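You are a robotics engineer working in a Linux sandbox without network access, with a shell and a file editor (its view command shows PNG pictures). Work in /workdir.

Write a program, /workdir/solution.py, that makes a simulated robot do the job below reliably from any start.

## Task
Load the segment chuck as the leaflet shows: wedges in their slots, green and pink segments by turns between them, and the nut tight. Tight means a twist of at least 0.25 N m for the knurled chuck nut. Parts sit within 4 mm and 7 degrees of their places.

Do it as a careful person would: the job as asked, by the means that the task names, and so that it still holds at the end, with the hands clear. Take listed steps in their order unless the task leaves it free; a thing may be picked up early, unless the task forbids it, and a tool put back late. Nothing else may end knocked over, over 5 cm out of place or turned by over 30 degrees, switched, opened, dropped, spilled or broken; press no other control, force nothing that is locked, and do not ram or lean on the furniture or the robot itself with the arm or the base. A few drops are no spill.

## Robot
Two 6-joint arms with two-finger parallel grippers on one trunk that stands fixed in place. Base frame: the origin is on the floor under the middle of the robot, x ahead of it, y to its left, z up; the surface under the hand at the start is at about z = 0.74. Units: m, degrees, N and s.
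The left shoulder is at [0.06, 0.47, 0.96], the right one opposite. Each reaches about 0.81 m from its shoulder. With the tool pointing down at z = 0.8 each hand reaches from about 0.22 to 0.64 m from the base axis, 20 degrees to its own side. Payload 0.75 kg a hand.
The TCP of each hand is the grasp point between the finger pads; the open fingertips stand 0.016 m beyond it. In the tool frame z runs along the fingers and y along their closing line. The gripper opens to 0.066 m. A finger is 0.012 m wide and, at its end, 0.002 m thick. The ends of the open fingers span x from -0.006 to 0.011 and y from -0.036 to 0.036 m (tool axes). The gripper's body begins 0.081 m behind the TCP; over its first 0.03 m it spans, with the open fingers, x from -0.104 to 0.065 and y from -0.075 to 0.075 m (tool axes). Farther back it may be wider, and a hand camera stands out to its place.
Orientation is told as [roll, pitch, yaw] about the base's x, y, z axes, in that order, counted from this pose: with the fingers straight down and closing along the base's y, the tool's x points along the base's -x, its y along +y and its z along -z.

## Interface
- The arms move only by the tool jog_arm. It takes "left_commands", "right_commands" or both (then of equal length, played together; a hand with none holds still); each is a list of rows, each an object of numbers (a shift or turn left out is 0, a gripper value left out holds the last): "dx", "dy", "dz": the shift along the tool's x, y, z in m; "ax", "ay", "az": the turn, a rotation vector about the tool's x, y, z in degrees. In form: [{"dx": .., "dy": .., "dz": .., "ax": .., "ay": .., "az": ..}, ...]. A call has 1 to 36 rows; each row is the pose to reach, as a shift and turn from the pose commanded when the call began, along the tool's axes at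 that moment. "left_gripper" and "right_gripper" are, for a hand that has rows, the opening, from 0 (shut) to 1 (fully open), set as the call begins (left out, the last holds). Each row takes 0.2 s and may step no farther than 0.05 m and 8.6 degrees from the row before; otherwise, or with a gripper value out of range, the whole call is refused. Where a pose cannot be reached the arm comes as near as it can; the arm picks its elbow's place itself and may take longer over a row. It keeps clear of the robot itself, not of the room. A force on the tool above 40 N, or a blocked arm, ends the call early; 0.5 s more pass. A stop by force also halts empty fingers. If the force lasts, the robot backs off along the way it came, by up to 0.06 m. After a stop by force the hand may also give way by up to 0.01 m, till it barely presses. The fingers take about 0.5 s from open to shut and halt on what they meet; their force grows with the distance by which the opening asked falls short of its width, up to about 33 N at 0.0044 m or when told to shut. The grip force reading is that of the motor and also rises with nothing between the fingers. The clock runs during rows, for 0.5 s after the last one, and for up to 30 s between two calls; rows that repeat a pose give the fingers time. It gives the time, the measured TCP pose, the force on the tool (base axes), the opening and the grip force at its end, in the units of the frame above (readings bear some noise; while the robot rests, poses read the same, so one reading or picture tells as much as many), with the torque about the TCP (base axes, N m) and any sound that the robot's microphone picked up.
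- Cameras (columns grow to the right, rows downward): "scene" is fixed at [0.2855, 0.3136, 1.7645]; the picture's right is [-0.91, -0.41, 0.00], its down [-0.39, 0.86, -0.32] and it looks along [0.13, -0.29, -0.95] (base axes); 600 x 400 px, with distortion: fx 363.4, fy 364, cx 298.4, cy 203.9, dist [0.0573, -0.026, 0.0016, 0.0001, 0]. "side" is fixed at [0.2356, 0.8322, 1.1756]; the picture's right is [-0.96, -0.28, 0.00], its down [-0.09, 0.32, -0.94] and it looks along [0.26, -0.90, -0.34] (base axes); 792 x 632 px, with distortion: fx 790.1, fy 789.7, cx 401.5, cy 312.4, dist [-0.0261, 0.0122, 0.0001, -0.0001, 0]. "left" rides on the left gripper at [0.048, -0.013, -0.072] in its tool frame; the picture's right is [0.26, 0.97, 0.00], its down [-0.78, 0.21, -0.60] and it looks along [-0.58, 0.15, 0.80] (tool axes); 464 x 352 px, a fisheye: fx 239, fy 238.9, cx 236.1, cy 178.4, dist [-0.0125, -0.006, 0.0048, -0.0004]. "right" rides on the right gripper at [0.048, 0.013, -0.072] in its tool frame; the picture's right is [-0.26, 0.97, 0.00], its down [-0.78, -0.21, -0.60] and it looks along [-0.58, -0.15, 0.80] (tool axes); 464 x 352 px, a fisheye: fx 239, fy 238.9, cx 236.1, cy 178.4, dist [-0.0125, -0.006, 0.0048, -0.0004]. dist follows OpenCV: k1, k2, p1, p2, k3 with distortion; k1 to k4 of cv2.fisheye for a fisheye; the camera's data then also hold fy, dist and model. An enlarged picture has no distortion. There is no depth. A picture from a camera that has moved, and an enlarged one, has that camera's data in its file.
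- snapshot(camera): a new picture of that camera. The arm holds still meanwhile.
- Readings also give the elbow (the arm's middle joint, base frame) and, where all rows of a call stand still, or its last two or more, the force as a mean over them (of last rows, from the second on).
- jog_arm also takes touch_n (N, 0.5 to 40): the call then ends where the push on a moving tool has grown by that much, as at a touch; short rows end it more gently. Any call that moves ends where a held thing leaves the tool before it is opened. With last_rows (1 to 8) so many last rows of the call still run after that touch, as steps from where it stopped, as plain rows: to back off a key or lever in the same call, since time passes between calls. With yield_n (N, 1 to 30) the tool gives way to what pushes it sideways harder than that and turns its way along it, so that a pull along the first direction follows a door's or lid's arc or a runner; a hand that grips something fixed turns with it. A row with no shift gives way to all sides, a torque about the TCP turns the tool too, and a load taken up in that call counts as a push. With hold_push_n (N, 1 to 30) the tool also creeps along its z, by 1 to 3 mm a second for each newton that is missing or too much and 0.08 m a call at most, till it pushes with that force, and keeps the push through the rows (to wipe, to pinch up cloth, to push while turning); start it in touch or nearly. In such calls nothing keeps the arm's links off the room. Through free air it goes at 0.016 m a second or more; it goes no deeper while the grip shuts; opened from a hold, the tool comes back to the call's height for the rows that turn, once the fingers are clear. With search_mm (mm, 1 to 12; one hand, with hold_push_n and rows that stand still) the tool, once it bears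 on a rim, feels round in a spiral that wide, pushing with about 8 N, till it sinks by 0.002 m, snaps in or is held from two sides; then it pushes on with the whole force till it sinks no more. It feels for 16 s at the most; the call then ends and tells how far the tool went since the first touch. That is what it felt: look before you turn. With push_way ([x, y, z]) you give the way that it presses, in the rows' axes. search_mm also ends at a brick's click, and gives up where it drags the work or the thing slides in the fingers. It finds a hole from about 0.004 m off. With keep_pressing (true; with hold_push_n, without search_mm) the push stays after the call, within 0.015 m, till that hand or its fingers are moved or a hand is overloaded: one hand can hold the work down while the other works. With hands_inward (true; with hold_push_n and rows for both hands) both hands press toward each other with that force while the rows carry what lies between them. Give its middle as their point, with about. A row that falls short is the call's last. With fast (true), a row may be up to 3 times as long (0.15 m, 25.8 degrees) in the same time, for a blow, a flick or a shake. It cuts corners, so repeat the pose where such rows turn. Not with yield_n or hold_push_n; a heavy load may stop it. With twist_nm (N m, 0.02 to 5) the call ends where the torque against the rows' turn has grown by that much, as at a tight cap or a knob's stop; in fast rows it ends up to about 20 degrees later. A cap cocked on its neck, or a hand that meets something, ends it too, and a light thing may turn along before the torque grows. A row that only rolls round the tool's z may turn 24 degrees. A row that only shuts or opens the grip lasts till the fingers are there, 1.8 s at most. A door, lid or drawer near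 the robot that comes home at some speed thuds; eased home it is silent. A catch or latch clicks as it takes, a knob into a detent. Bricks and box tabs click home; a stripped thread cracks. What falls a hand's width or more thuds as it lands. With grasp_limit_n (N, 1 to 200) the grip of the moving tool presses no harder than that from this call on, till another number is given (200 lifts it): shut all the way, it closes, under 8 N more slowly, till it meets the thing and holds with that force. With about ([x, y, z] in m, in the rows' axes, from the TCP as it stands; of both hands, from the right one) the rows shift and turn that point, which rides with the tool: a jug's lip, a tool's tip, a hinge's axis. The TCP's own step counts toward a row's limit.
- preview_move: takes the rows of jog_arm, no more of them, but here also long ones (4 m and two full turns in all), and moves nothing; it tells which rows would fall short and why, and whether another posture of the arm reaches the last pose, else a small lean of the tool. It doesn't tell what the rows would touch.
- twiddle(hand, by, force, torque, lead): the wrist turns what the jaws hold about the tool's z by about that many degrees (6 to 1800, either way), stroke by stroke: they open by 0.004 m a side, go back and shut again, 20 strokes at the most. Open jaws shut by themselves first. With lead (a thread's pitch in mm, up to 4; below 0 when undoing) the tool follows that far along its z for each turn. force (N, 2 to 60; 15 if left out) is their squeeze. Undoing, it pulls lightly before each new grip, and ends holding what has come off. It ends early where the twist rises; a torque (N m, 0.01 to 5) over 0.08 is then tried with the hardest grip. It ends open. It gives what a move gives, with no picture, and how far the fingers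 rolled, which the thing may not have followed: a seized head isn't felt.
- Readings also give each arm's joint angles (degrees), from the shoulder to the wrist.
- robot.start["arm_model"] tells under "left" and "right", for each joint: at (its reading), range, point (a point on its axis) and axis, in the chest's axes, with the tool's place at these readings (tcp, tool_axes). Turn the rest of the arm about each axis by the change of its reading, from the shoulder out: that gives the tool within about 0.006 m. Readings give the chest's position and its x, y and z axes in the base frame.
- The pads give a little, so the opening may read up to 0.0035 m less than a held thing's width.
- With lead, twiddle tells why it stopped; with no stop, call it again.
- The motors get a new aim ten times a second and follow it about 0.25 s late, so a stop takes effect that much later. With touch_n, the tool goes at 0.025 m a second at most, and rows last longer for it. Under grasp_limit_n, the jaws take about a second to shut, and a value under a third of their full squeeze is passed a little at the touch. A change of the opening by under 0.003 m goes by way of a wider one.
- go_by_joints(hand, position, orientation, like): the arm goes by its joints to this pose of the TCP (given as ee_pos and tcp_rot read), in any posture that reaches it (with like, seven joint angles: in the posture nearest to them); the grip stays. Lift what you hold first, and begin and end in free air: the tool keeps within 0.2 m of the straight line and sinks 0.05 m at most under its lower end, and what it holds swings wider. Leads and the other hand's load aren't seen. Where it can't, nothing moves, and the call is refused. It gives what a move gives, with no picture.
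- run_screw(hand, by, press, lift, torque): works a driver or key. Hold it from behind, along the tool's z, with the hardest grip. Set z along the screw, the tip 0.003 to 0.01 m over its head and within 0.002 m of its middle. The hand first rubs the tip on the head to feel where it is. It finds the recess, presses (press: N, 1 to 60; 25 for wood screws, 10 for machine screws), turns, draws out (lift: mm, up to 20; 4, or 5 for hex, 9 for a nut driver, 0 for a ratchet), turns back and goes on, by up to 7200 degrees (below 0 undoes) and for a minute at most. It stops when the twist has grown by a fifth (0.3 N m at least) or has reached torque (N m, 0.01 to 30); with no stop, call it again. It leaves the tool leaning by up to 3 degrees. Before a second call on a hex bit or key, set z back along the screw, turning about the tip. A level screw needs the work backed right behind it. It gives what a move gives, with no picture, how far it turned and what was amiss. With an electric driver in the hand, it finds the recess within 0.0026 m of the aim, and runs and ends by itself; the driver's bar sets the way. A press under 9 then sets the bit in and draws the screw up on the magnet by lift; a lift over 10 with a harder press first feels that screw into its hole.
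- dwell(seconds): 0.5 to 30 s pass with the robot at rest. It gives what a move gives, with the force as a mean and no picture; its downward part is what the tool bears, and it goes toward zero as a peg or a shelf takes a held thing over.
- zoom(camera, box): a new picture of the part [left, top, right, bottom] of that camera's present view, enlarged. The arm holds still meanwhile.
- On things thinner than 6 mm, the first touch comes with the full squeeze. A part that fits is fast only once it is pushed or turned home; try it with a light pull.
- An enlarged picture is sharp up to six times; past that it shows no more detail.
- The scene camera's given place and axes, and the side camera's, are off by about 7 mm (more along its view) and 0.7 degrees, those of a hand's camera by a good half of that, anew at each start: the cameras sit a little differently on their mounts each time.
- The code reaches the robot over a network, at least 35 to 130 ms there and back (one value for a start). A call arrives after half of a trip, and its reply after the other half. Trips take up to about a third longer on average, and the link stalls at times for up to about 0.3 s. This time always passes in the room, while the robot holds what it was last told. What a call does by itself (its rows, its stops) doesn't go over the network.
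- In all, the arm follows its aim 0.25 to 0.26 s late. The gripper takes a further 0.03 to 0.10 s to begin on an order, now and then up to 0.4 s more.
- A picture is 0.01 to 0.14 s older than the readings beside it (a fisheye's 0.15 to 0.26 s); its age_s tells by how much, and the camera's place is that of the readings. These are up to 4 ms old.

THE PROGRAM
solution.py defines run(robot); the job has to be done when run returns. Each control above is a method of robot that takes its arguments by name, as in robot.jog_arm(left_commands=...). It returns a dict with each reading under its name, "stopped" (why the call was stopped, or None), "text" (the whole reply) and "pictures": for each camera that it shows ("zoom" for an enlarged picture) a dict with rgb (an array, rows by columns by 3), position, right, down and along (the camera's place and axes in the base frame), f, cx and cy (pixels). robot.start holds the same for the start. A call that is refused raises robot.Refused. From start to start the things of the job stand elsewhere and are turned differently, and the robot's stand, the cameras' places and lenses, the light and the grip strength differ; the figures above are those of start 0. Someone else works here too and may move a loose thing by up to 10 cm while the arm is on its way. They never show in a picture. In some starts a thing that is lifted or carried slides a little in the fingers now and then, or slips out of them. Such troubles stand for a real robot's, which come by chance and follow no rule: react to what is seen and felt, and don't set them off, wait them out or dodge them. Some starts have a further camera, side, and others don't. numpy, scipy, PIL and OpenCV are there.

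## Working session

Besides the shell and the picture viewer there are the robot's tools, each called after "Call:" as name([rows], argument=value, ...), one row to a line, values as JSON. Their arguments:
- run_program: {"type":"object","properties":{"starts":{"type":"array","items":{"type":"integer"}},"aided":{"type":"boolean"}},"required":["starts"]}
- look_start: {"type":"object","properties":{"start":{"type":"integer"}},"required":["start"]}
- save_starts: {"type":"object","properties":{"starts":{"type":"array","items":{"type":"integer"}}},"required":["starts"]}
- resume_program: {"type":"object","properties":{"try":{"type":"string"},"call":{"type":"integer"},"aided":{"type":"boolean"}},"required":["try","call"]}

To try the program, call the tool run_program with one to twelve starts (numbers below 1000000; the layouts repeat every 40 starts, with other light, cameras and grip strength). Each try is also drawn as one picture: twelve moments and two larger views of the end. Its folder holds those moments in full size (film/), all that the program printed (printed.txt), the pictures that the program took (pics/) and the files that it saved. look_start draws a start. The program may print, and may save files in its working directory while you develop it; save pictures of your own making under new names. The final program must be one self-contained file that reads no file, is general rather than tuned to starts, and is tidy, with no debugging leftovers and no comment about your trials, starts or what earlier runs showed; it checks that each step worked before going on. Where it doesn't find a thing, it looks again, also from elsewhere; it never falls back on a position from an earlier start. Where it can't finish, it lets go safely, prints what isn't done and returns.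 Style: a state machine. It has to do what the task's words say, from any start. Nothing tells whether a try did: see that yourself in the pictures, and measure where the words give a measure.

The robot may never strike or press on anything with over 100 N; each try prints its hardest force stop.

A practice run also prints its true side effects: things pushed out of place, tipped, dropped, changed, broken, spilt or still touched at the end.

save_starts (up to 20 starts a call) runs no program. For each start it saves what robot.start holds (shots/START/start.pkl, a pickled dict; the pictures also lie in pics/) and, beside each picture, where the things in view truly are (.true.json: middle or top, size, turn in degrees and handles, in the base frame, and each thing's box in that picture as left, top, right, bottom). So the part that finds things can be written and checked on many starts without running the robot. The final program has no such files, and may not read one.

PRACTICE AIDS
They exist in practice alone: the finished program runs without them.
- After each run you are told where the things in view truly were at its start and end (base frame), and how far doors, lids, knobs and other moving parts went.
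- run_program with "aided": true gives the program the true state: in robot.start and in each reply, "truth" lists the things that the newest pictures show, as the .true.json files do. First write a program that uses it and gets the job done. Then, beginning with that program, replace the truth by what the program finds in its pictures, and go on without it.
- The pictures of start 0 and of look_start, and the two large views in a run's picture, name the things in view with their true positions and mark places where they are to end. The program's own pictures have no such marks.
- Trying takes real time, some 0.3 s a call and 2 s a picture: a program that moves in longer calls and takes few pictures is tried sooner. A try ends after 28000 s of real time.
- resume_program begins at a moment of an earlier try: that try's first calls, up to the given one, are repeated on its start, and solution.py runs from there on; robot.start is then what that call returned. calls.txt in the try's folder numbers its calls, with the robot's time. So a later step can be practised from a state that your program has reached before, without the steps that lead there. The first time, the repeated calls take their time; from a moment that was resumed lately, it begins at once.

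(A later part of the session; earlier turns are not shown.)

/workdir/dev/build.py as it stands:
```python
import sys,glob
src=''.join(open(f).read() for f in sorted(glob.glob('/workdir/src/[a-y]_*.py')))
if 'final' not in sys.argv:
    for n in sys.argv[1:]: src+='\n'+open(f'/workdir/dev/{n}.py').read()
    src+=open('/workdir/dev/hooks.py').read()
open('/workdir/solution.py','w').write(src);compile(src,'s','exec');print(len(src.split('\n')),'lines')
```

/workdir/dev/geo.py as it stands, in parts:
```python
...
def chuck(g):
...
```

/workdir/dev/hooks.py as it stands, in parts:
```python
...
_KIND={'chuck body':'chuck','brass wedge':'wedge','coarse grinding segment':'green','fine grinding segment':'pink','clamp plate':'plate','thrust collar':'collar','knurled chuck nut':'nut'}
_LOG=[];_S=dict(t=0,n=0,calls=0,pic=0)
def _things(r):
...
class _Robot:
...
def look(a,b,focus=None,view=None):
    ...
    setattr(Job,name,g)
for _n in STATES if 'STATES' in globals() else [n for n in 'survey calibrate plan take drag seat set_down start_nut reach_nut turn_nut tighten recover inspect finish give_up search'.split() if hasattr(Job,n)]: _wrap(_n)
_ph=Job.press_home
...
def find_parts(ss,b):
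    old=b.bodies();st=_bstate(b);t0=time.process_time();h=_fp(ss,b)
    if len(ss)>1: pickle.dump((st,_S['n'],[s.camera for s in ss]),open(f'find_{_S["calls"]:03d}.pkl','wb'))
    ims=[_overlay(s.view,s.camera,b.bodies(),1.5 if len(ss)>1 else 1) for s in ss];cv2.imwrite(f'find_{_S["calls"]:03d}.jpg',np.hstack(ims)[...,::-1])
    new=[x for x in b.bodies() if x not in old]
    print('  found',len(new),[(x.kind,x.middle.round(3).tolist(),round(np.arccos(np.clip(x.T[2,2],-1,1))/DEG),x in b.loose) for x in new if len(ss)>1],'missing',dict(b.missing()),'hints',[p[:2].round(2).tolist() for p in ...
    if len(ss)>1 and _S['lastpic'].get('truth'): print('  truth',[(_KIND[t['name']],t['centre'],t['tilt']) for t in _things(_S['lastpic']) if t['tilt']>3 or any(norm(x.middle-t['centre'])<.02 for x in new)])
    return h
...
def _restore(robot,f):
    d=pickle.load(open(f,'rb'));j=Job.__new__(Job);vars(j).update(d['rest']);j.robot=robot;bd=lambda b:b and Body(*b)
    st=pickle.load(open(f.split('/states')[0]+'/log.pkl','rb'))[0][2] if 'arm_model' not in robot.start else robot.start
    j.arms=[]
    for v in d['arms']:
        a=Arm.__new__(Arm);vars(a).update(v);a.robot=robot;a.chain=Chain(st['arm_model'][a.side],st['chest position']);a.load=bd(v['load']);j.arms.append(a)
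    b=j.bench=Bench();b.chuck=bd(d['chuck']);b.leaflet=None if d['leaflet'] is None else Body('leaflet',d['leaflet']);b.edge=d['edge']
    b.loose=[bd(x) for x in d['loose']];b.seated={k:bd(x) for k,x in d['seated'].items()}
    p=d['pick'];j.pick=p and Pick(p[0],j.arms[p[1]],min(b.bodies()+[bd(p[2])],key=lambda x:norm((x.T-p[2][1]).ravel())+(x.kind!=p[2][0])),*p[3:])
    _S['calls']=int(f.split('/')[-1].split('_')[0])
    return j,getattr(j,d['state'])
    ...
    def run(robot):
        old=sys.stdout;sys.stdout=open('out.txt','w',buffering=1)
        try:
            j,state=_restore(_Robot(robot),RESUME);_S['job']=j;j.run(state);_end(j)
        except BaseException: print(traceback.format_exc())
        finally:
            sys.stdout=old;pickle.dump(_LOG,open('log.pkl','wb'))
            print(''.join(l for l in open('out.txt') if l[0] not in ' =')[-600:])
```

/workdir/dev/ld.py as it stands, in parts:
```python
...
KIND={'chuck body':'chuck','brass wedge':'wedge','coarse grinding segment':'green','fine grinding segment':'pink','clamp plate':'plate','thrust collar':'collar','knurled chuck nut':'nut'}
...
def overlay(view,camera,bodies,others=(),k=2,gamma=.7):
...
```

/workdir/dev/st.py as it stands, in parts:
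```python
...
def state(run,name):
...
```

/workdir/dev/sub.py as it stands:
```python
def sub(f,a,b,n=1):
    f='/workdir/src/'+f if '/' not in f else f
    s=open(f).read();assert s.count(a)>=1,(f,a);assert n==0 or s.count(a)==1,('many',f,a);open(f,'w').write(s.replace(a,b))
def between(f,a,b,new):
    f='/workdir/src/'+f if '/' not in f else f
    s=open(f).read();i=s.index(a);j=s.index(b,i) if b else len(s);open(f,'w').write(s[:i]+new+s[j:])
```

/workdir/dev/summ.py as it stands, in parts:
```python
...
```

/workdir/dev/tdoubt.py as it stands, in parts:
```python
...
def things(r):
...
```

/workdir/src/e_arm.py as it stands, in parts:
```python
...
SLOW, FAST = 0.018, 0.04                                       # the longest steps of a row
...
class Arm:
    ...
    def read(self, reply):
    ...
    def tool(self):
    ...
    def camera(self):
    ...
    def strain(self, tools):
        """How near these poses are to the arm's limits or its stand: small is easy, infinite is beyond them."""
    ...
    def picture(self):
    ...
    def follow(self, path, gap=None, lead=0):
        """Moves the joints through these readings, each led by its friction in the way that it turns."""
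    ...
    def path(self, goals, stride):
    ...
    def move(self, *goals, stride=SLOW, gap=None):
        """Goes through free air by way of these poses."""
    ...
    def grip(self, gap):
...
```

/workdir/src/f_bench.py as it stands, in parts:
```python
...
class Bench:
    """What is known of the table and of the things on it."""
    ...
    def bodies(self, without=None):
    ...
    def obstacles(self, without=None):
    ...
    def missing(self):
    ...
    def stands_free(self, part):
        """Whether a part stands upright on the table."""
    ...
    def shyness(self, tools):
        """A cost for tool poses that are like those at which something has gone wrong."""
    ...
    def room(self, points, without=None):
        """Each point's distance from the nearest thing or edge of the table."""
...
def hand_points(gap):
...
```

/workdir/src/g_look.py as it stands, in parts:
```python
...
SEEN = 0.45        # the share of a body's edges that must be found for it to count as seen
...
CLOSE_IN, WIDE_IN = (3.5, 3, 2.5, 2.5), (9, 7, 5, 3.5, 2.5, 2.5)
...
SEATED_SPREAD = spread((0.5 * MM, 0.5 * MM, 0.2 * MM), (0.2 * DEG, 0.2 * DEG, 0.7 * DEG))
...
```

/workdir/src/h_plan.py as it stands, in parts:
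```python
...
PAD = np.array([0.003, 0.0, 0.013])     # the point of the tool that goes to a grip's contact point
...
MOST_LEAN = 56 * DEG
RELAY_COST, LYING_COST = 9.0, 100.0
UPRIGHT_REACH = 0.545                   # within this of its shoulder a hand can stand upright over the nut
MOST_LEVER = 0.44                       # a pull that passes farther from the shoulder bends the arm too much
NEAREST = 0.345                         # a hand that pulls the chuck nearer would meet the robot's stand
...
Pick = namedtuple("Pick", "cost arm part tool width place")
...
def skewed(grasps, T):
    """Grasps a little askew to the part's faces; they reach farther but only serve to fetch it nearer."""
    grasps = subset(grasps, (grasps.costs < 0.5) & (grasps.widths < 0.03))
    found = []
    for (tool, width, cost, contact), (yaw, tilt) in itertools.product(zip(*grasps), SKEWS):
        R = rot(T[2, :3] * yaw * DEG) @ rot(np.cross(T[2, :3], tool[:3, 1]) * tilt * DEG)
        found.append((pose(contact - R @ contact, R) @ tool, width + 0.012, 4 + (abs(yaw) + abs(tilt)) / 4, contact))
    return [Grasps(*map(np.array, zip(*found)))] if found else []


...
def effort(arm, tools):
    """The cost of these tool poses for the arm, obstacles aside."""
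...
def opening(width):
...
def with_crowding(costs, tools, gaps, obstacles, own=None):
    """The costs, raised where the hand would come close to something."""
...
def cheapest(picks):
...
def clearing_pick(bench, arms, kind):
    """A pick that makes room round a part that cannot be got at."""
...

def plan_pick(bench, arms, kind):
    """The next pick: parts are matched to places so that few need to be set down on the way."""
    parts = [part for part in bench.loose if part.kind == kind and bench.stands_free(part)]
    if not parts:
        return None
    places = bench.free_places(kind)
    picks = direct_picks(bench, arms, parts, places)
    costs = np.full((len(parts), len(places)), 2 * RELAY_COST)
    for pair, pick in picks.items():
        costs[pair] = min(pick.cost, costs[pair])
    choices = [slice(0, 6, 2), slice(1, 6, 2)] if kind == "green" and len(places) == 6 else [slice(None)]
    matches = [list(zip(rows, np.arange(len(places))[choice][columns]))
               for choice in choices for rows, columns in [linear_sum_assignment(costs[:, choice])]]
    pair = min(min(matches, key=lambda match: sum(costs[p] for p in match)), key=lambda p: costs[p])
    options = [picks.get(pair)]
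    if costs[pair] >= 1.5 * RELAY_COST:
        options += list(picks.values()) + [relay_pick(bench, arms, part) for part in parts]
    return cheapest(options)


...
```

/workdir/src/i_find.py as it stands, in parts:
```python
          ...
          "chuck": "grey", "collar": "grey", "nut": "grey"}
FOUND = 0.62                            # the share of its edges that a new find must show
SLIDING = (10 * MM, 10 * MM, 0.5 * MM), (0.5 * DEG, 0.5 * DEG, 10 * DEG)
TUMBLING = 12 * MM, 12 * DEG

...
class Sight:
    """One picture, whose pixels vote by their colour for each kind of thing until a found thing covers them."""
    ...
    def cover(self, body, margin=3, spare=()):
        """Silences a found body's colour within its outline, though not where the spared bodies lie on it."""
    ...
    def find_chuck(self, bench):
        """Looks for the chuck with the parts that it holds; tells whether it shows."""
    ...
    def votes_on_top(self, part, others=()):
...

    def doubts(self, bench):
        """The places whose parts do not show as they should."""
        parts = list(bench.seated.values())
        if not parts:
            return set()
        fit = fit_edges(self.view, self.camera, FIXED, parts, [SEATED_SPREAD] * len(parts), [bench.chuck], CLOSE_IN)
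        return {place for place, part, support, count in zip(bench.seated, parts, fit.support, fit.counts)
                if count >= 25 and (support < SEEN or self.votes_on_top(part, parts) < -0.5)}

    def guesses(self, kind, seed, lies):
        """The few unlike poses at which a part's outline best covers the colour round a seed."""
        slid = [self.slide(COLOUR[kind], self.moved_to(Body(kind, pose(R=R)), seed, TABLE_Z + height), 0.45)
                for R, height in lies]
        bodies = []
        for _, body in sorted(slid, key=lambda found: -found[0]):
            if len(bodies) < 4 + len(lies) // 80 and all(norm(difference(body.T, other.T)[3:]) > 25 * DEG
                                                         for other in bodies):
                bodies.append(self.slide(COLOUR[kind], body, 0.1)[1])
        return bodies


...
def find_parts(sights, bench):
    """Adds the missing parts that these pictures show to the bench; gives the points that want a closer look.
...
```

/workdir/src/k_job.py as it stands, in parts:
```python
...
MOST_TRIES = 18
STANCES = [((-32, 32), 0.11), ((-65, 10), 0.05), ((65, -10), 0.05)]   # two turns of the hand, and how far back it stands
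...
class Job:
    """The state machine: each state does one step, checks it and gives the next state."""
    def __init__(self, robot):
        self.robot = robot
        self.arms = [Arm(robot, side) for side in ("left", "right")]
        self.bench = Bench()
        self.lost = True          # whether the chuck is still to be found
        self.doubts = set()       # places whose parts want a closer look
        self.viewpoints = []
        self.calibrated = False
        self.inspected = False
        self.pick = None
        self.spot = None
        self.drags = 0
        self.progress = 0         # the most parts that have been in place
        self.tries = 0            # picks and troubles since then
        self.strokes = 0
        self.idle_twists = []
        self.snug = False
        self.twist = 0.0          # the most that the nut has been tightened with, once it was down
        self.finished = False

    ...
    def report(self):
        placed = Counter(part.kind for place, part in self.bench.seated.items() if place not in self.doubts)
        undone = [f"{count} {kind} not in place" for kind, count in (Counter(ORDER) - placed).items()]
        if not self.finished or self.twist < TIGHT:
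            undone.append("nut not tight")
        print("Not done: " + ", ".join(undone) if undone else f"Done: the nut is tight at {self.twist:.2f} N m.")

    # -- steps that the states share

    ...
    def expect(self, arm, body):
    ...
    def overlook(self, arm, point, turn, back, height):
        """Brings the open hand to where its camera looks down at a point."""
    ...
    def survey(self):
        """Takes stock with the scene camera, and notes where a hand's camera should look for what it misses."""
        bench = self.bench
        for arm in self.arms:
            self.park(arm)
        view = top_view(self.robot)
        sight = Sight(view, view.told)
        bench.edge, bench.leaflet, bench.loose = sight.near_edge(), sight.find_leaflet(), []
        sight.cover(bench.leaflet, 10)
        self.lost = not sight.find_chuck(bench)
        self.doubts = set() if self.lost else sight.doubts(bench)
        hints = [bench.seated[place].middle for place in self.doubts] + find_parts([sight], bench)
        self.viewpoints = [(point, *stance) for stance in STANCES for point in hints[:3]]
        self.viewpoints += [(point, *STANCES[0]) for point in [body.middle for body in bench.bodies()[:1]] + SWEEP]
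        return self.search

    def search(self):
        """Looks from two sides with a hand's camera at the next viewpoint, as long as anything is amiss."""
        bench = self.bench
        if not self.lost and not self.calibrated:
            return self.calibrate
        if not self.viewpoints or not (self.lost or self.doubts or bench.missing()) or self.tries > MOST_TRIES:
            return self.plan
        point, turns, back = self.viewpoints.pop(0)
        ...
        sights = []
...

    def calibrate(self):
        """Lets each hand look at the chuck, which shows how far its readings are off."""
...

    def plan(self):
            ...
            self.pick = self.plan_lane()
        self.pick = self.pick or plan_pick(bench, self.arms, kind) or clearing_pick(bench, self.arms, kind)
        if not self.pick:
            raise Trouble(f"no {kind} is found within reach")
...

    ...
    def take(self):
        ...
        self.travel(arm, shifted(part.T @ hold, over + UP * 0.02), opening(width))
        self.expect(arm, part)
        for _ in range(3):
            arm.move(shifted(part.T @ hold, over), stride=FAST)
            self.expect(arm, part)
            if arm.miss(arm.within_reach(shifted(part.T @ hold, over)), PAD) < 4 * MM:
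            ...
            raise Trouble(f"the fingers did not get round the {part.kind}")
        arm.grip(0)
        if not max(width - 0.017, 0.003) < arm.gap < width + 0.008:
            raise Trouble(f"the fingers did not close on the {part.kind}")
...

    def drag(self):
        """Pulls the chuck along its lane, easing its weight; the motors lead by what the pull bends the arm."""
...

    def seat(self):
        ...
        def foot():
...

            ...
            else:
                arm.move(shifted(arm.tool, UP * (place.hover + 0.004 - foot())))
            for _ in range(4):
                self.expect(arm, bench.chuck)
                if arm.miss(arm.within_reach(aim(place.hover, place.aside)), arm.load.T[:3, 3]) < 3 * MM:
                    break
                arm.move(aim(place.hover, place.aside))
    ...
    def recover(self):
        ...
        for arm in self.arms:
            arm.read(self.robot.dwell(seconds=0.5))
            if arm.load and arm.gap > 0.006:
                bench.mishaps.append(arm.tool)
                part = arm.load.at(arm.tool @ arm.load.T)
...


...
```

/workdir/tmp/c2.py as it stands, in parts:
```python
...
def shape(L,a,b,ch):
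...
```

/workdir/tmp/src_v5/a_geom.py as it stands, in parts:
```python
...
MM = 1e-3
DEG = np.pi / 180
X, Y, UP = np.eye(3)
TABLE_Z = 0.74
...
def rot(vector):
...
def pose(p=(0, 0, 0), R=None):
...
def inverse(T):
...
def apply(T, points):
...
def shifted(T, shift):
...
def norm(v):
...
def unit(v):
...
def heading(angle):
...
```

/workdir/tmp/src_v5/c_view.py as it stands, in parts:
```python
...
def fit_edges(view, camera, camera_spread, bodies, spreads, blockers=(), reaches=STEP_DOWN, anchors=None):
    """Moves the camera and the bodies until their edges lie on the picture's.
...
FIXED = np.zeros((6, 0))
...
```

View /workdir/tmp/m.png

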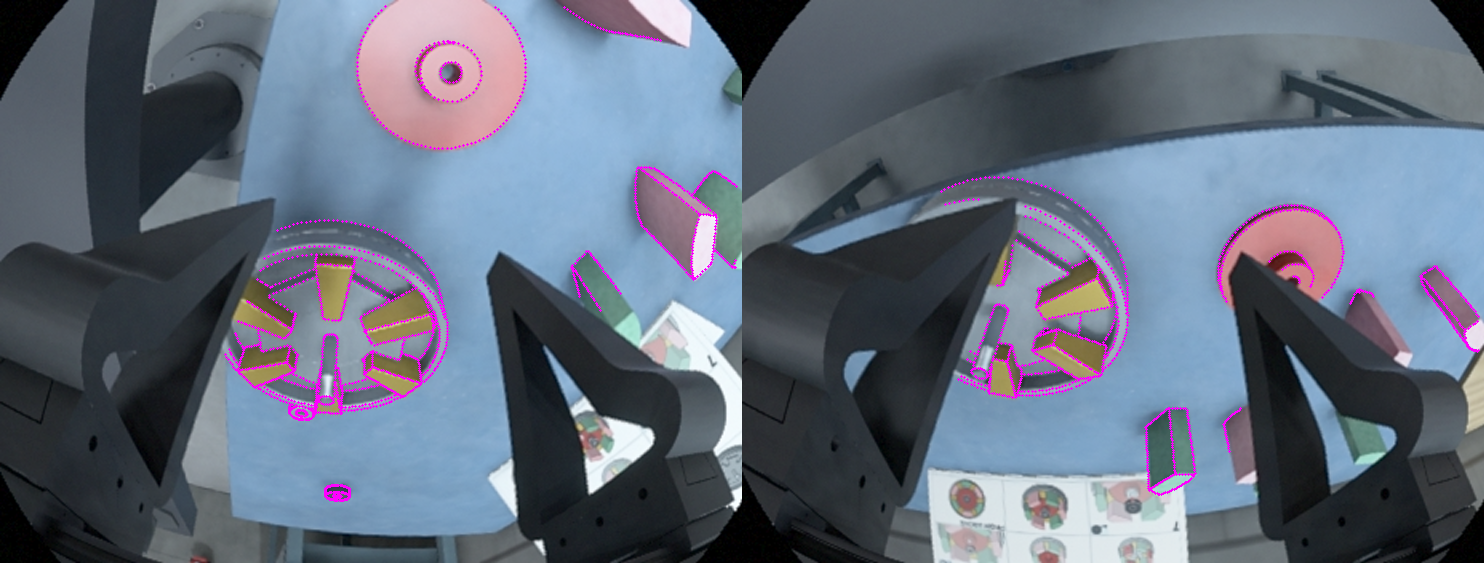

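```bash
cd /workdir; cp -r src tmp/src_v6; cd dev; python3 - <<'E'
from sub import *
between('i_find.py','    def doubts(self, bench):','    def guesses(','''    def seats(self, bench):
        """For each place in view, the share of its part's edges that is found."""
        parts = list(bench.seated.values())
        fit = fit_edges(self.view, self.camera, FIXED, parts, [SEATED_SPREAD] * len(parts),
                        [bench.chuck, *bench.loose], CLOSE_IN)
        return {place: support * (self.votes_on_top(part, parts + bench.loose) > -0.5)
                for place, part, support, count in zip(bench.seated, parts, fit.support, fit.counts) if count >= 25}

''')
sub('i_find.py','''FOUND = 0.62                            # the share of its edges that a new find must show
''','''FOUND = 0.62                            # the share of its edges that a new find must show
CLEAR = 0.72                            # the same for a seated part to be beyond doubt
''')
s=open('/workdir/src/i_find.py').read().rstrip('\n')+'''


def review_seats(shots, bench):
    """Looks anew for each seated part that shows poorly in all these pictures, for it may have been knocked."""
    seats = [Sight(*shot).seats(bench) for shot in shots]
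    for place, part in list(bench.seated.items()):
        support = max((seen[place] for seen in seats if place in seen), default=1)
        if support < CLEAR and not bench.missing():
            del bench.seated[place]
            find_parts([Sight(*shot) for shot in shots], bench)
            if bench.missing() and support > SEEN:
                bench.seated[place] = part


'''
open('/workdir/src/i_find.py','w').write(s)
sub('k_job.py','''        self.doubts = set()       # places whose parts want a closer look
''','''        self.unsure = False       # whether the seated parts want a closer look
''')
sub('k_job.py','''        placed = Counter(part.kind for place, part in self.bench.seated.items() if place not in self.doubts)
''','''        placed = Counter(part.kind for part in self.bench.seated.values())
''')
sub('k_job.py','''            undone.append("nut not tight")
''','''            undone.append("nut not tight")
        if self.unsure:
            undone.append("not every seat is confirmed")
''')
sub('k_job.py','''        self.doubts = set() if self.lost else sight.doubts(bench)
        hints = [bench.seated[place].middle for place in self.doubts] + find_parts([sight], bench)
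''','''        self.unsure |= not self.lost and min(sight.seats(bench).values(), default=1) < SEEN
        hints = find_parts([sight], bench) + [body.middle for body in bench.bodies()[:self.unsure]]
''')
between('k_job.py','        if not self.viewpoints or not (self.lost','    def calibrate(','''        if not self.viewpoints or not (self.lost or self.unsure or bench.missing()) or self.tries > MOST_TRIES:
            return self.plan
        point, turns, back = self.viewpoints.pop(0)
        arm = min(self.arms, key=lambda arm: norm(point - arm.chain.shoulder))
        shots, steady = [], True
        for turn in turns:
            self.overlook(arm, point, turn * DEG, back, 0.17)
            view = arm.picture()
            steady &= look(arm, bench, view=view)
            shots.append((view, arm.camera))
        sights = [Sight(*shot) for shot in shots]
        if self.lost:
            sights[0].cover(bench.leaflet, 10)
            self.lost = not sights[0].find_chuck(bench)
            return self.search
        self.viewpoints[:0] = [(hint, *STANCES[1]) for hint in find_parts(sights, bench)[:1]
                               if turns is STANCES[0][0] and norm(hint - point) < 0.25]
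        if self.unsure and steady and not bench.missing() and norm((point - bench.chuck.middle)[:2]) < 0.12:
            self.unsure = False
            if ("plate", 0) not in bench.seated:
                review_seats(shots, bench)
        return self.search

''')
sub('k_job.py','''        arm.move(shifted(arm.tool, UP * (place.hover + 0.004 - foot())))
        return self.set_down

    def press_home''','''        arm.move(shifted(arm.tool, UP * (place.hover + 0.004 - foot())))
        self.unsure = True
        return self.set_down

    def press_home''')
sub('k_job.py','''        self.expect(arm, part)
        return self.plan

    def start_nut''','''        self.expect(arm, part)
        return self.survey if self.unsure else self.plan

    def start_nut''')
sub('k_job.py','''            arm.read(self.robot.dwell(seconds=0.5))
''','''            arm.read(self.robot.dwell(seconds=0.5))
            self.unsure |= bool(bench.seated) and norm((arm.tool[:3, 3] - bench.chuck.middle)[:2]) < 0.2
''')
sub('/workdir/dev/hooks.py',"'doubts',_S['job'].doubts","'unsure',_S['job'].unsure")
E
cd ..; grep -n "doubts" src/*.py; python3 dev/build.py; cd dev; cat > t3.py <<'E'
from tdoubt import *
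for f in sorted(sum((glob.glob(f'/workdir/runs/{p}*/find_*.pkl') for p in sys.argv[1:]),[]))[::1]:
    run=os.path.dirname(f);b,S,r=sights(run,f)
    if not b.seated or norm((S[0].camera[:3,3]-b.chuck.middle)[:2])>.25 or ('plate',0) in b.seated or '201' in run and int(f[-7:-4])>400: continue
    shots=[(s.view,s.camera) for s in S];find_parts(S,b);m=dict(b.missing());n=dict(b.seated)
    review_seats(shots,b)
    print(f[14:-4],m,len(n),'->',len(b.seated),[k for k in n if b.seated.get(k) is not n[k]],dict(b.missing()))
print(S[0].seats(Bench()) if 0 else '')
b.seated={};print(S[0].seats(b))
E
timeout 500 python3 t3.py 017 018_start200 018_start201 018_start203 018_start218 018_start226 018_start234
```

```text
2311 lines
017_start138/find_480 {} 4 -> 4 [] {}
017_start142/find_310 {'collar': 1} 8 -> 8 [] {'collar': 1}
017_start142/find_314 {'collar': 1} 8 -> 8 [] {'collar': 1}
017_start142/find_326 {'collar': 1} 8 -> 8 [] {'collar': 1}
018_start200/find_291 {} 6 -> 5 [('slot', 0)] {}
018_start201/find_382 {'wedge': 1} 10 -> 10 [] {'wedge': 1}
018_start201/find_386 {'wedge': 1} 10 -> 10 [] {'wedge': 1}
018_start201/find_390 {} 10 -> 10 [] {}
018_start203/find_310 {} 7 -> 7 [] {}
018_start203/find_366 {} 8 -> 7 [('pocket', 2)] {}
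018_start203/find_384 {} 8 -> 8 [] {}
018_start203/find_402 {} 8 -> 8 [] {}
018_start203/find_420 {} 8 -> 8 [] {}
018_start203/find_438 {} 8 -> 8 [] {}
018_start203/find_456 {} 8 -> 8 [] {}
018_start203/find_474 {} 8 -> 8 [] {}
018_start203/find_492 {} 8 -> 8 [] {}
018_start203/find_510 {} 8 -> 8 [] {}
018_start234/find_248 {} 4 -> 4 [] {}
018_start234/find_309 {} 5 -> 5 [] {}
018_start234/find_554 {'pink': 1} 11 -> 11 [] {'pink': 1}
018_start234/find_576 {'pink': 1} 11 -> 11 [] {'pink': 1}
018_start234/find_580 {'pink': 1} 11 -> 11 [] {'pink': 1}
018_start234/find_606 {'pink': 1} 11 -> 11 [] {'pink': 1}
018_start234/find_628 {'pink': 1} 11 -> 11 [] {'pink': 1}
018_start234/find_632 {'pink': 1} 11 -> 11 [] {'pink': 1}
018_start234/find_658 {'pink': 1} 11 -> 11 [] {'pink': 1}
018_start234/find_680 {'pink': 1} 11 -> 11 [] {'pink': 1}
018_start234/find_684 {'pink': 1} 11 -> 11 [] {'pink': 1}
018_start234/find_710 {'pink': 1} 11 -> 11 [] {'pink': 1}
018_start234/find_732 {'pink': 1} 11 -> 11 [] {'pink': 1}
018_start234/find_736 {'pink': 1} 11 -> 11 [] {'pink': 1}
018_start234/find_762 {'pink': 1} 11 -> 11 [] {'pink': 1}
018_start234/find_784 {'pink': 1} 11 -> 11 [] {'pink': 1}
018_start234/find_788 {'pink': 1} 11 -> 11 [] {'pink': 1}
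018_start234/find_814 {'pink': 1} 11 -> 11 [] {'pink': 1}
018_start234/find_836 {'pink': 1} 11 -> 11 [] {'pink': 1}
018_start234/find_840 {'pink': 1} 11 -> 11 [] {'pink': 1}
018_start234/find_866 {'pink': 1} 11 -> 11 [] {'pink': 1}
018_start234/find_888 {'pink': 1} 11 -> 11 [] {'pink': 1}
018_start234/find_892 {'pink': 1} 11 -> 11 [] {'pink': 1}
018_start234/find_918 {'pink': 1} 11 -> 11 [] {'pink': 1}
018_start234/find_940 {'pink': 1} 11 -> 11 [] {'pink': 1}
018_start234/find_944 {'pink': 1} 11 -> 11 [] {'pink': 1}
018_start234/find_970 {'pink': 1} 11 -> 11 [] {'pink': 1}
018_start234/find_992 {'pink': 1} 11 -> 11 [] {'pink': 1}
018_start234/find_996 {'pink': 1} 11 -> 11 [] {'pink': 1}

{}
```

```bash
cd /workdir/dev; cat > t3.py <<'E'
from tdoubt import *
run='/workdir/runs/018_start203';b,S,r=sights(run,run+'/find_366.pkl')
shots=[(s.view,s.camera) for s in S];find_parts(S,b);n=dict(b.seated)
print([Sight(*s).seats(b) for s in shots])
review_seats(shots,b)
print(n['pocket',2].middle*1e3,[(x.kind,x.middle*1e3,round(np.arccos(x.T[2,2])/DEG)) for x in b.loose if x.kind=='green'])
print([(KIND[t['name']],t['centre'],t['tilt']) for t in things(r) if 'coarse' in t['name']], things(r)[0]['centre'], b.chuck.T[:3,3]*1e3)
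cv2.imwrite('/workdir/tmp/m.png',np.hstack([overlay(s.view,s.camera,b.bodies(),k=1.6) for s in S])[...,::-1])
E
python3 t3.py
```

```text
[{('slot', 4): np.float64(0.8416181989647722), ('slot', 3): np.float64(0.9180208905516619), ('slot', 5): np.float64(0.8528268354416261), ('slot', 2): np.float64(0.8804586843906432), ('pocket', 2): np.float64(0.6515188413212645)}, {('slot', 5): np.float64(0.9420895333813444), ('slot', 0): np.float64(0.8541321873754897), ('pocket', 0): np.float64(0.8466310940294586)}]
[305.45 -20.91 800.04] [('green', array([ 480.17, -120.5 ,  753.37]), 90), ('green', array([275.33, -17.06, 801.96]), 80)]
[('green', [0.435, 0.059, 0.798], 0), ('green', [0.486, -0.095, 0.753], 90), ('green', [0.311, 0.004, 0.798], 0)] [0.388, -0.003, 0.787] [381.81 -28.36 740.  ]
```

View /workdir/tmp/m.png

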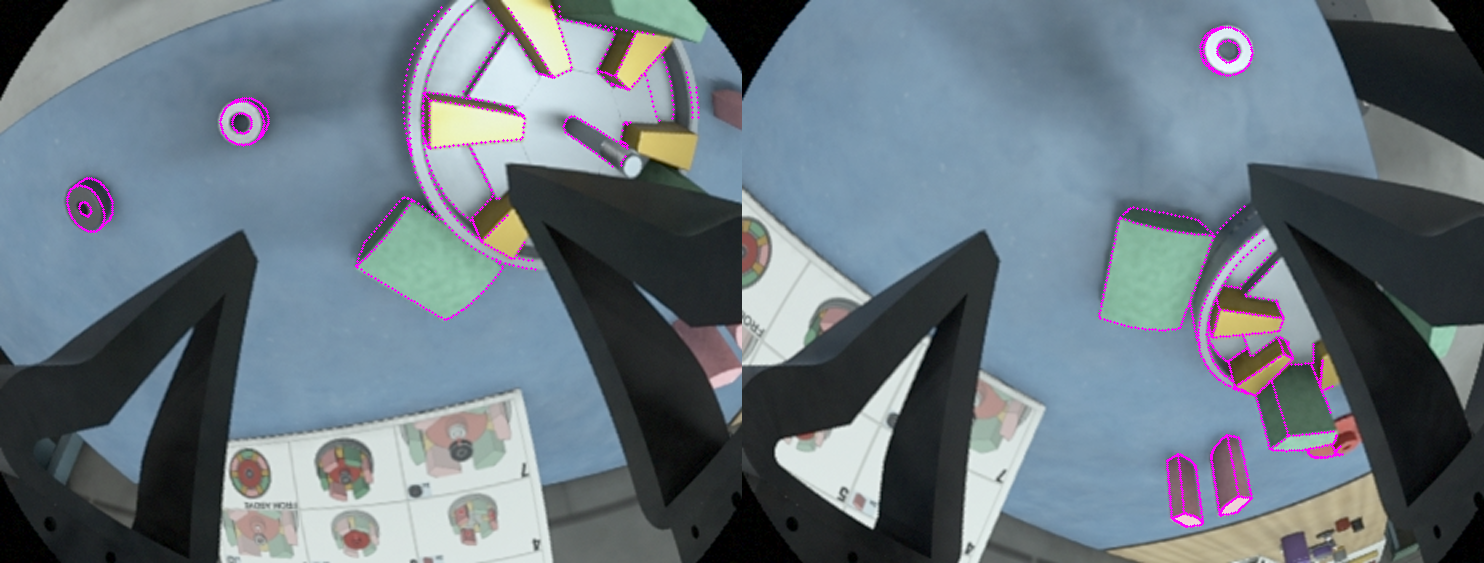

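```bash
cd /workdir/dev; python3 - <<'E'
from sub import *
sub('i_find.py','''        support = max((seen[place] for seen in seats if place in seen), default=1)
        if support < CLEAR and not bench.missing():
            del bench.seated[place]
            find_parts([Sight(*shot) for shot in shots], bench)
            if bench.missing() and support > SEEN:
''','''        supports = [seen[place] for seen in seats if place in seen]
        if supports and max(supports) < (CLEAR if len(supports) > 1 else SEEN) and not bench.missing():
            del bench.seated[place]
            find_parts([Sight(*shot) for shot in shots], bench)
            if bench.missing() and max(supports) > SEEN:
''')
sub('k_job.py',"norm((point - bench.chuck.middle)[:2]) < 0.12:","norm(point - bench.chuck.middle) < 0.01:")
sub('h_plan.py',"(grasps.costs < 0.5) & (grasps.widths < 0.03))","(grasps.costs < 0.5) & (grasps.widths < 0.031))")
sub('h_plan.py','''RELAY_COST, LYING_COST = 9.0, 100.0
''','''RELAY_COST, LYING_COST = 9.0, 100.0
PUSH = 0.05                             # how far the fingers go to push a part into the open
''')
sub('h_plan.py','''def plan_pick(bench''','''def push_pick(bench, arms, part):
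    """The pose beside a part on the table, which no grasp fits, from which the fingers push it into the open."""
    outline = apply(part.T, part.shape.edges[:, :3])
    if outline[:, 2].min() > TABLE_Z + 0.008:
        return None
    axes = np.array([rot(UP * yaw * DEG) @ rot(Y * lean * DEG) * (-1, 1, -1)
                     for yaw in range(0, 360, 30) for lean in (0, -25, 25, -50, 50)])
    hands = (hand_points(opening(0)) - PAD) @ axes.transpose(0, 2, 1)
    heights = TABLE_Z + 0.006 - hands[..., 2].min(1)
    low = hands[..., 2] + heights[:, None] < outline[:, 2].max()
    picks = []
    for way in heading(np.arange(0, 360, 15) * DEG):
        rooms = [bench.room(outline + way * PUSH * share, part).min() for share in np.linspace(0, 1, 5)]
        if min(rooms) < min(rooms[0] - 2 * MM, 5 * MM):
            continue
        back = ((part.middle - outline) @ way).max() + np.where(low, hands @ way, 0).max(1) + 0.005
        pads = part.middle * (1, 1, 0) - np.outer(back, way) + np.outer(heights, UP)
        tools = np.array([pose(pad - R @ PAD, R) for pad, R in zip(pads, axes)])
        for arm in arms:
            far = norm((part.middle + way * PUSH - arm.chain.shoulder)[:2])
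            costs = 12 * np.exp(-rooms[-1] / 0.03) + 40 * abs(far - 0.4) + effort(arm, tools) + bench.shyness(tools)
            for later in (tools, shifted(tools, way * PUSH / 2), shifted(tools, way * PUSH)):
                costs = with_crowding(costs + arm.strain(later), later, opening(0), bench.obstacles(part))
            picks.append(Pick(costs.min(), arm, part, inverse(part.T) @ tools[costs.argmin()], 0.0, None))
    return cheapest(picks)


def plan_pick(bench''')
sub('k_job.py','''        self.pick = self.pick or plan_pick(bench, self.arms, kind) or clearing_pick(bench, self.arms, kind)
''','''        self.pick = (self.pick or plan_pick(bench, self.arms, kind)
                     or cheapest(push_pick(bench, self.arms, part) for part in bench.loose if part.kind == kind)
                     or clearing_pick(bench, self.arms, kind))
''')
sub('k_job.py','''        arm.grip(0)
        if not max(width''','''        if width == 0:
            return self.push
        arm.grip(0)
        if not max(width''')
sub('k_job.py','''    def drag(self):''','''    def push(self):
        arm, part = self.pick.arm, self.pick.part
        way = unit((part.middle - apply(arm.tool, PAD)) * (1, 1, 0))
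        self.bench.mishaps.append(arm.tool)
        arm.follow(arm.path([shifted(arm.tool, way * PUSH)], SLOW))
        arm.move(shifted(arm.tool, UP * 0.03 - way * 0.01))
        return self.survey

    def drag(self):''')
sub('/workdir/dev/hooks.py',"'survey calibrate plan take drag","'survey calibrate plan take push drag")
E
for r in 203 218; do ls ../runs/018_start$r/states | grep plan | sort -n | tr '\n' ' '; echo; grep -n "DROP\|Trouble" ../runs/018_start$r/out.txt | head -8; done
cat > t4.py <<'E'
from st import *
j=state(sys.argv[1],sys.argv[2]);b=j.bench
for p in b.loose:
    if not b.stands_free(p):
        print(p.kind,p.middle*1e3,np.arccos(p.T[2,2])/DEG)
        for f in (stray_pick,push_pick):
            t0=time.time();k=f(b,j.arms,p);T=k and p.T@k.tool
            print(f.__name__,k and (round(k.cost,1),k.arm.side,T[:3,3]*1e3,T[:3,2]),round(time.time()-t0,1))
E
python3 t4.py 018_start203 384_plan
```

```text
20_plan.pkl 37_plan.pkl 67_plan.pkl 106_plan.pkl 127_plan.pkl 149_plan.pkl 171_plan.pkl 194_plan.pkl 223_plan.pkl 247_plan.pkl 272_plan.pkl 310_plan.pkl 336_plan.pkl 366_plan.pkl 384_plan.pkl 402_plan.pkl 420_plan.pkl 438_plan.pkl 456_plan.pkl 474_plan.pkl 492_plan.pkl 510_plan.pkl 524_plan.pkl 
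299:Trouble: the fingers did not get round the green.
377:DROP green row 20/23 foot 66 r 146
379:Trouble: dropped.
396:Trouble: no green is found within reach.
413:Trouble: no green is found within reach.
430:Trouble: no green is found within reach.
447:Trouble: no green is found within reach.
464:Trouble: no green is found within reach.
20_plan.pkl 49_plan.pkl 82_plan.pkl 118_plan.pkl 138_plan.pkl 162_plan.pkl 186_plan.pkl 214_plan.pkl 247_plan.pkl 281_plan.pkl 299_plan.pkl 317_plan.pkl 335_plan.pkl 353_plan.pkl 371_plan.pkl 389_plan.pkl 407_plan.pkl 425_plan.pkl 439_plan.pkl 
123:Trouble: the wedge does not show as it should.
199:DROP wedge row 8/16 foot 44 r 230
201:Trouble: dropped.
260:DROP wedge row 3/14 foot 24 r 442
262:Trouble: dropped.
279:Trouble: no wedge is found within reach.
296:Trouble: no wedge is found within reach.
313:Trouble: no wedge is found within reach.
green [ 480.14 -120.63  753.35] 89.57734367736457
stray_pick None 1.2
push_pick (np.float64(15.8), 'right', array([ 408.03, -148.17,  761.43]), array([ 0.  ,  0.42, -0.91])) 0.6
```

```bash
cd /workdir/dev; python3 t4.py 018_start218 281_plan; grep -n "^== \|truth \[" ../runs/018_start203/out.txt | sed -n '38,50p' | cut -c1-200; head -3 ../runs/018_start203/calls.txt | cut -c1-200; wc -l ../runs/018_start203/calls.txt; sed -n '366,368p' ../runs/018_start203/calls.txt | cut -c1-150
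```

```text
wedge [ 759.75 -271.94  749.81] 89.672272085458
stray_pick (np.float64(133.8), 'right', array([ 756.72, -274.54,  761.18]), array([ 0.75,  0.13, -0.65])) 1.0
push_pick (np.float64(27.6), 'right', array([ 716.58, -240.66,  771.1 ]), array([ 0.77, -0.  , -0.64])) 0.2
289:== plan t=422.3 c272 
290:== take t=422.3 c272 ('left', 'green', array([0.59, 0.06]), ('pocket', 0), 'lean', 24, 'w', np.float64(0.064), 'cost', np.float64(13.9))
300:== recover t=434.6 c280 
302:== survey t=439.7 c284 
305:== search t=445.3 c294 
311:  truth []
312:== search t=455.5 c298 
318:  truth []
319:== search t=464.0 c302 
325:  truth []
326:== search t=471.4 c306 
332:  truth []
333:== search t=480.0 c310 
1 5.3 s jog_arm
2 8.9 s jog_arm
3 9.0 s zoom
525 ../runs/018_start203/calls.txt
366 570.2 s snapshot
367 574.8 s dwell
368 575.9 s dwell
```

```bash
cd /workdir/dev; python3 - <<'E'
from sub import *
sub('/workdir/dev/hooks.py',"j=Job.__new__(Job);vars(j).update(d['rest'])","j=Job.__new__(Job);j.unsure=False;vars(j).update(d['rest'])")
sub('/workdir/dev/hooks.py',"j,state=_restore(_Robot(robot),RESUME)","j,state=_restore(_Robot(robot),RESUME[min(RESUME,key=lambda t:abs(t-robot.start['t']))])")
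E
sed -n 281p ../runs/018_start218/calls.txt
cat > r1.py <<'E'
RESUME={570.2:'/workdir/runs/018_start203/states/366_plan.pkl',430:'/workdir/runs/018_start218/states/281_plan.pkl'}
LIMIT=720
E
python3 build.py r1
```

```text
281 398.2 s snapshot
2354 lines
```

Call:
resume_program(try="018_start203", call=366, aided=true)

```text
start 203: the program ran to its end; ended at 570 s after 0 calls; force stops 0; side effects: none; picture: runs/019_start203/film.png
truly, at the start (base frame, m): chuck body middle [0.51, -0.098, 0.787], turned -93.0 degrees; brass wedge middle [0.613, -0.287, 0.755], turned -16.0 degrees; coarse grinding segment middle [0.598, 0.083, 0.782], turned 127.0 degrees; brass wedge middle [0.595, -0.337, 0.755], turned -1.0 degrees; fine grinding segment middle [0.414, 0.068, 0.782], turned -167.0 degrees; brass wedge middle [0.582, -0.388, 0.755], turned 3.0 degrees; coarse grinding segment middle [0.707, 0.195, 0.782], turned -159.0 degrees; brass wedge middle [0.521, -0.266, 0.755], turned 5.0 degrees; fine grinding segment middle [0.61, 0.207, 0.782], turned 177.0 degrees; brass wedge middle [0.498, -0.362, 0.755], turned -30.0 degrees; coarse grinding segment middle [0.609, 0.303, 0.782], turned -173.0 degrees; brass wedge middle [0.508, -0.49, 0.755], turned 46.0 degrees; fine grinding segment middle [0.547, 0.198, 0.782], turned -41.0 degrees; clamp plate middle [0.396, 0.301, 0.753], turned 68.0 degrees; thrust collar middle [0.369, -0.202, 0.744], turned -127.0 degrees; knurled chuck nut middle [0.393, -0.354, 0.749], turned 78.0 degrees
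truly, at the end (base frame, m): chuck body middle [0.388, -0.003, 0.787], turned -96.0 degrees; brass wedge middle [0.447, 0.023, 0.771], turned 23.0 degrees; coarse grinding segment middle [0.435, 0.059, 0.798], turned 52.0 degrees; brass wedge middle [0.394, 0.061, 0.771], turned 84.0 degrees; fine grinding segment middle [0.365, 0.174, 0.782], turned 180.0 degrees; brass wedge middle [0.336, 0.034, 0.771], turned 145.0 degrees; coarse grinding segment middle [0.486, -0.095, 0.753], turned 64.0 degrees; brass wedge middle [0.331, -0.029, 0.771], turned -155.0 degrees; fine grinding segment middle [0.61, 0.207, 0.782], turned 177.0 degrees; brass wedge middle [0.44, -0.04, 0.771], turned -36.0 degrees; coarse grinding segment middle [0.311, 0.004, 0.798], turned 175.0 degrees; brass wedge middle [0.382, -0.066, 0.771], turned -96.0 degrees; fine grinding segment middle [0.547, 0.198, 0.782], turned -41.0 degrees; clamp plate middle [0.396, 0.301, 0.753], turned 68.0 degrees; thrust collar middle [0.369, -0.202, 0.744], turned -127.0 degrees; knurled chuck nut middle [0.393, -0.354, 0.749], turned 78.0 degrees
Traceback (most recent call last):
KeyError: 'lastpic'
```

Call:
resume_program(try="018_start218", call=281, aided=true)

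```text
start 218: the program ran to its end; ended at 398 s after 0 calls; force stops 0; side effects: none; picture: runs/020_start218/film.png
truly, at the start (base frame, m): chuck body middle [0.495, 0.025, 0.787], turned -84.0 degrees; brass wedge middle [0.631, -0.154, 0.755], turned -6.0 degrees; coarse grinding segment middle [0.618, 0.187, 0.782], turned 178.0 degrees; brass wedge middle [0.621, -0.258, 0.755], turned -61.0 degrees; fine grinding segment middle [0.568, 0.198, 0.782], turned -168.0 degrees; brass wedge middle [0.74, -0.299, 0.755], turned -36.0 degrees; coarse grinding segment middle [0.612, 0.309, 0.782], turned -165.0 degrees; brass wedge middle [0.472, -0.202, 0.755], turned -21.0 degrees; fine grinding segment middle [0.514, 0.302, 0.782], turned 179.0 degrees; brass wedge middle [0.397, -0.158, 0.755], turned -19.0 degrees; coarse grinding segment middle [0.64, 0.403, 0.782], turned -39.0 degrees; brass wedge middle [0.506, -0.371, 0.755], turned 131.0 degrees; fine grinding segment middle [0.544, 0.41, 0.782], turned 159.0 degrees; clamp plate middle [0.4, 0.308, 0.753], turned 139.0 degrees; thrust collar middle [0.365, -0.229, 0.744], turned 166.0 degrees; knurled chuck nut middle [0.495, -0.279, 0.749], turned 75.0 degrees
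truly, at the end (base frame, m): chuck body middle [0.389, -0.026, 0.787], turned -85.0 degrees; brass wedge middle [0.385, 0.038, 0.771], turned 94.0 degrees; coarse grinding segment middle [0.618, 0.187, 0.782], turned 178.0 degrees; brass wedge middle [0.448, -0.053, 0.771], turned -25.0 degrees; fine grinding segment middle [0.568, 0.198, 0.782], turned -168.0 degrees; brass wedge middle [0.748, -0.271, 0.75], turned -15.0 degrees; coarse grinding segment middle [0.612, 0.309, 0.782], turned -165.0 degrees; brass wedge middle [0.338, -0.062, 0.771], turned -145.0 degrees; fine grinding segment middle [0.514, 0.302, 0.782], turned 179.0 degrees; brass wedge middle [0.395, -0.089, 0.771], turned -85.0 degrees; coarse grinding segment middle [0.64, 0.403, 0.782], turned -39.0 degrees; brass wedge middle [0.332, 0.002, 0.771], turned 154.0 degrees; fine grinding segment middle [0.544, 0.41, 0.782], turned 159.0 degrees; clamp plate middle [0.4, 0.308, 0.753], turned 139.0 degrees; thrust collar middle [0.365, -0.229, 0.744], turned 166.0 degrees; knurled chuck nut middle [0.495, -0.279, 0.749], turned 75.0 degrees
Traceback (most recent call last):
KeyError: 'lastpic'
```

```bash
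cd /workdir/dev; python3 - <<'E'
from sub import *
sub('/workdir/dev/hooks.py',"_S=dict(t=0,n=0,calls=0,pic=0)","_S=dict(t=0,n=0,calls=0,pic=0,lastpic={})")
E
cat > r1.py <<'E'
RESUME={570.2:'/workdir/runs/018_start203/states/366_plan.pkl',398:'/workdir/runs/018_start218/states/281_plan.pkl'}
LIMIT=700
E
python3 build.py r1
```

```text
2354 lines
```

Call:
resume_program(try="018_start203", call=366, aided=true)

```text
start 203: the program ran to its end; ended at 593 s after 9 calls; force stops 0; side effects: none; picture: runs/021_start203/film.png
truly, at the start (base frame, m): chuck body middle [0.51, -0.098, 0.787], turned -93.0 degrees; brass wedge middle [0.613, -0.287, 0.755], turned -16.0 degrees; coarse grinding segment middle [0.598, 0.083, 0.782], turned 127.0 degrees; brass wedge middle [0.595, -0.337, 0.755], turned -1.0 degrees; fine grinding segment middle [0.414, 0.068, 0.782], turned -167.0 degrees; brass wedge middle [0.582, -0.388, 0.755], turned 3.0 degrees; coarse grinding segment middle [0.707, 0.195, 0.782], turned -159.0 degrees; brass wedge middle [0.521, -0.266, 0.755], turned 5.0 degrees; fine grinding segment middle [0.61, 0.207, 0.782], turned 177.0 degrees; brass wedge middle [0.498, -0.362, 0.755], turned -30.0 degrees; coarse grinding segment middle [0.609, 0.303, 0.782], turned -173.0 degrees; brass wedge middle [0.508, -0.49, 0.755], turned 46.0 degrees; fine grinding segment middle [0.547, 0.198, 0.782], turned -41.0 degrees; clamp plate middle [0.396, 0.301, 0.753], turned 68.0 degrees; thrust collar middle [0.369, -0.202, 0.744], turned -127.0 degrees; knurled chuck nut middle [0.393, -0.354, 0.749], turned 78.0 degrees
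truly, at the end (base frame, m): chuck body middle [0.388, -0.003, 0.787], turned -96.0 degrees; brass wedge middle [0.447, 0.023, 0.771], turned 23.0 degrees; coarse grinding segment middle [0.435, 0.059, 0.798], turned 52.0 degrees; brass wedge middle [0.394, 0.061, 0.771], turned 84.0 degrees; fine grinding segment middle [0.365, 0.174, 0.782], turned 180.0 degrees; brass wedge middle [0.336, 0.034, 0.771], turned 145.0 degrees; coarse grinding segment middle [0.522, -0.084, 0.753], turned 171.0 degrees; brass wedge middle [0.331, -0.029, 0.771], turned -155.0 degrees; fine grinding segment middle [0.61, 0.207, 0.782], turned 177.0 degrees; brass wedge middle [0.44, -0.04, 0.771], turned -36.0 degrees; coarse grinding segment middle [0.311, 0.004, 0.798], turned 175.0 degrees; brass wedge middle [0.382, -0.066, 0.771], turned -96.0 degrees; fine grinding segment middle [0.547, 0.198, 0.782], turned -41.0 degrees; clamp plate middle [0.396, 0.301, 0.753], turned 68.0 degrees; thrust collar middle [0.369, -0.202, 0.744], turned -127.0 degrees; knurled chuck nut middle [0.393, -0.354, 0.749], turned 78.0 degrees
Traceback (most recent call last):
KeyError: 'scene'
```

Call:
resume_program(try="018_start218", call=281, aided=true)

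```text
start 218: the program ran to its end; ended at 719 s after 186 calls; force stops 0; side effects: none; picture: runs/022_start218/film.png
truly, at the start (base frame, m): chuck body middle [0.495, 0.025, 0.787], turned -84.0 degrees; brass wedge middle [0.631, -0.154, 0.755], turned -6.0 degrees; coarse grinding segment middle [0.618, 0.187, 0.782], turned 178.0 degrees; brass wedge middle [0.621, -0.258, 0.755], turned -61.0 degrees; fine grinding segment middle [0.568, 0.198, 0.782], turned -168.0 degrees; brass wedge middle [0.74, -0.299, 0.755], turned -36.0 degrees; coarse grinding segment middle [0.612, 0.309, 0.782], turned -165.0 degrees; brass wedge middle [0.472, -0.202, 0.755], turned -21.0 degrees; fine grinding segment middle [0.514, 0.302, 0.782], turned 179.0 degrees; brass wedge middle [0.397, -0.158, 0.755], turned -19.0 degrees; coarse grinding segment middle [0.64, 0.403, 0.782], turned -39.0 degrees; brass wedge middle [0.506, -0.371, 0.755], turned 131.0 degrees; fine grinding segment middle [0.544, 0.41, 0.782], turned 159.0 degrees; clamp plate middle [0.4, 0.308, 0.753], turned 139.0 degrees; thrust collar middle [0.365, -0.229, 0.744], turned 166.0 degrees; knurled chuck nut middle [0.495, -0.279, 0.749], turned 75.0 degrees
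truly, at the end (base frame, m): chuck body middle [0.39, -0.026, 0.787], turned -85.0 degrees; brass wedge middle [0.384, 0.038, 0.771], turned 95.0 degrees; coarse grinding segment middle [0.435, -0.088, 0.798], turned -54.0 degrees; brass wedge middle [0.448, -0.053, 0.771], turned -24.0 degrees; fine grinding segment middle [0.568, 0.198, 0.782], turned -168.0 degrees; brass wedge middle [0.442, 0.011, 0.771], turned 34.0 degrees; coarse grinding segment middle [0.422, 0.044, 0.798], turned 65.0 degrees; brass wedge middle [0.338, -0.062, 0.771], turned -144.0 degrees; fine grinding segment middle [0.345, 0.038, 0.798], turned 125.0 degrees; brass wedge middle [0.395, -0.089, 0.771], turned -85.0 degrees; coarse grinding segment middle [0.313, -0.034, 0.798], turned -175.0 degrees; brass wedge middle [0.332, 0.002, 0.771], turned 155.0 degrees; fine grinding segment middle [0.544, 0.41, 0.782], turned 159.0 degrees; clamp plate middle [0.4, 0.308, 0.753], turned 139.0 degrees; thrust collar middle [0.365, -0.229, 0.744], turned 166.0 degrees; knurled chuck nut middle [0.495, -0.279, 0.749], turned 75.0 degrees
TIME LIMIT
Not done: 2 pink not in place, 1 plate not in place, 1 collar not in place, 1 nut not in place, nut not tight
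END g-ppg- [1.6 1. ] BAD pink:212mm/127 pink:386mm/94 plate:337mm/0 collar:217mm/0
```

```bash
cd /workdir; python3 dev/summ.py $(ls runs|grep "^02[12]")
```

```text
021_start203 | 0 r.gr- L25 PUSH SURV [KeyError: 'scene'] []
022_start218 | 0 r.we- L49 SET_ | 432 r.we- L42 SET_ | 464 r.we0 L24 h | 502 l.gr2 L16 h | 550 l.gr0 L0 h | 589 l.gr- L32 SET_ | 623 r.gr4 L32 h | 674 l.pi1 L0 h [Not done: 2 pink not in place, 1 plate not in ] [END g-ppg- [1.6 1. ] BAD pink:212mm/127 pink:3]
```

```bash
cd /workdir/dev; python3 - <<'E'
from sub import *
sub('/workdir/dev/hooks.py',"    j.arms=[]\n","    j.arms=[];robot.start=st\n")
E
cat > lim.py <<'E'
LIMIT=2200
E
python3 build.py lim
```

```text
2353 lines
```

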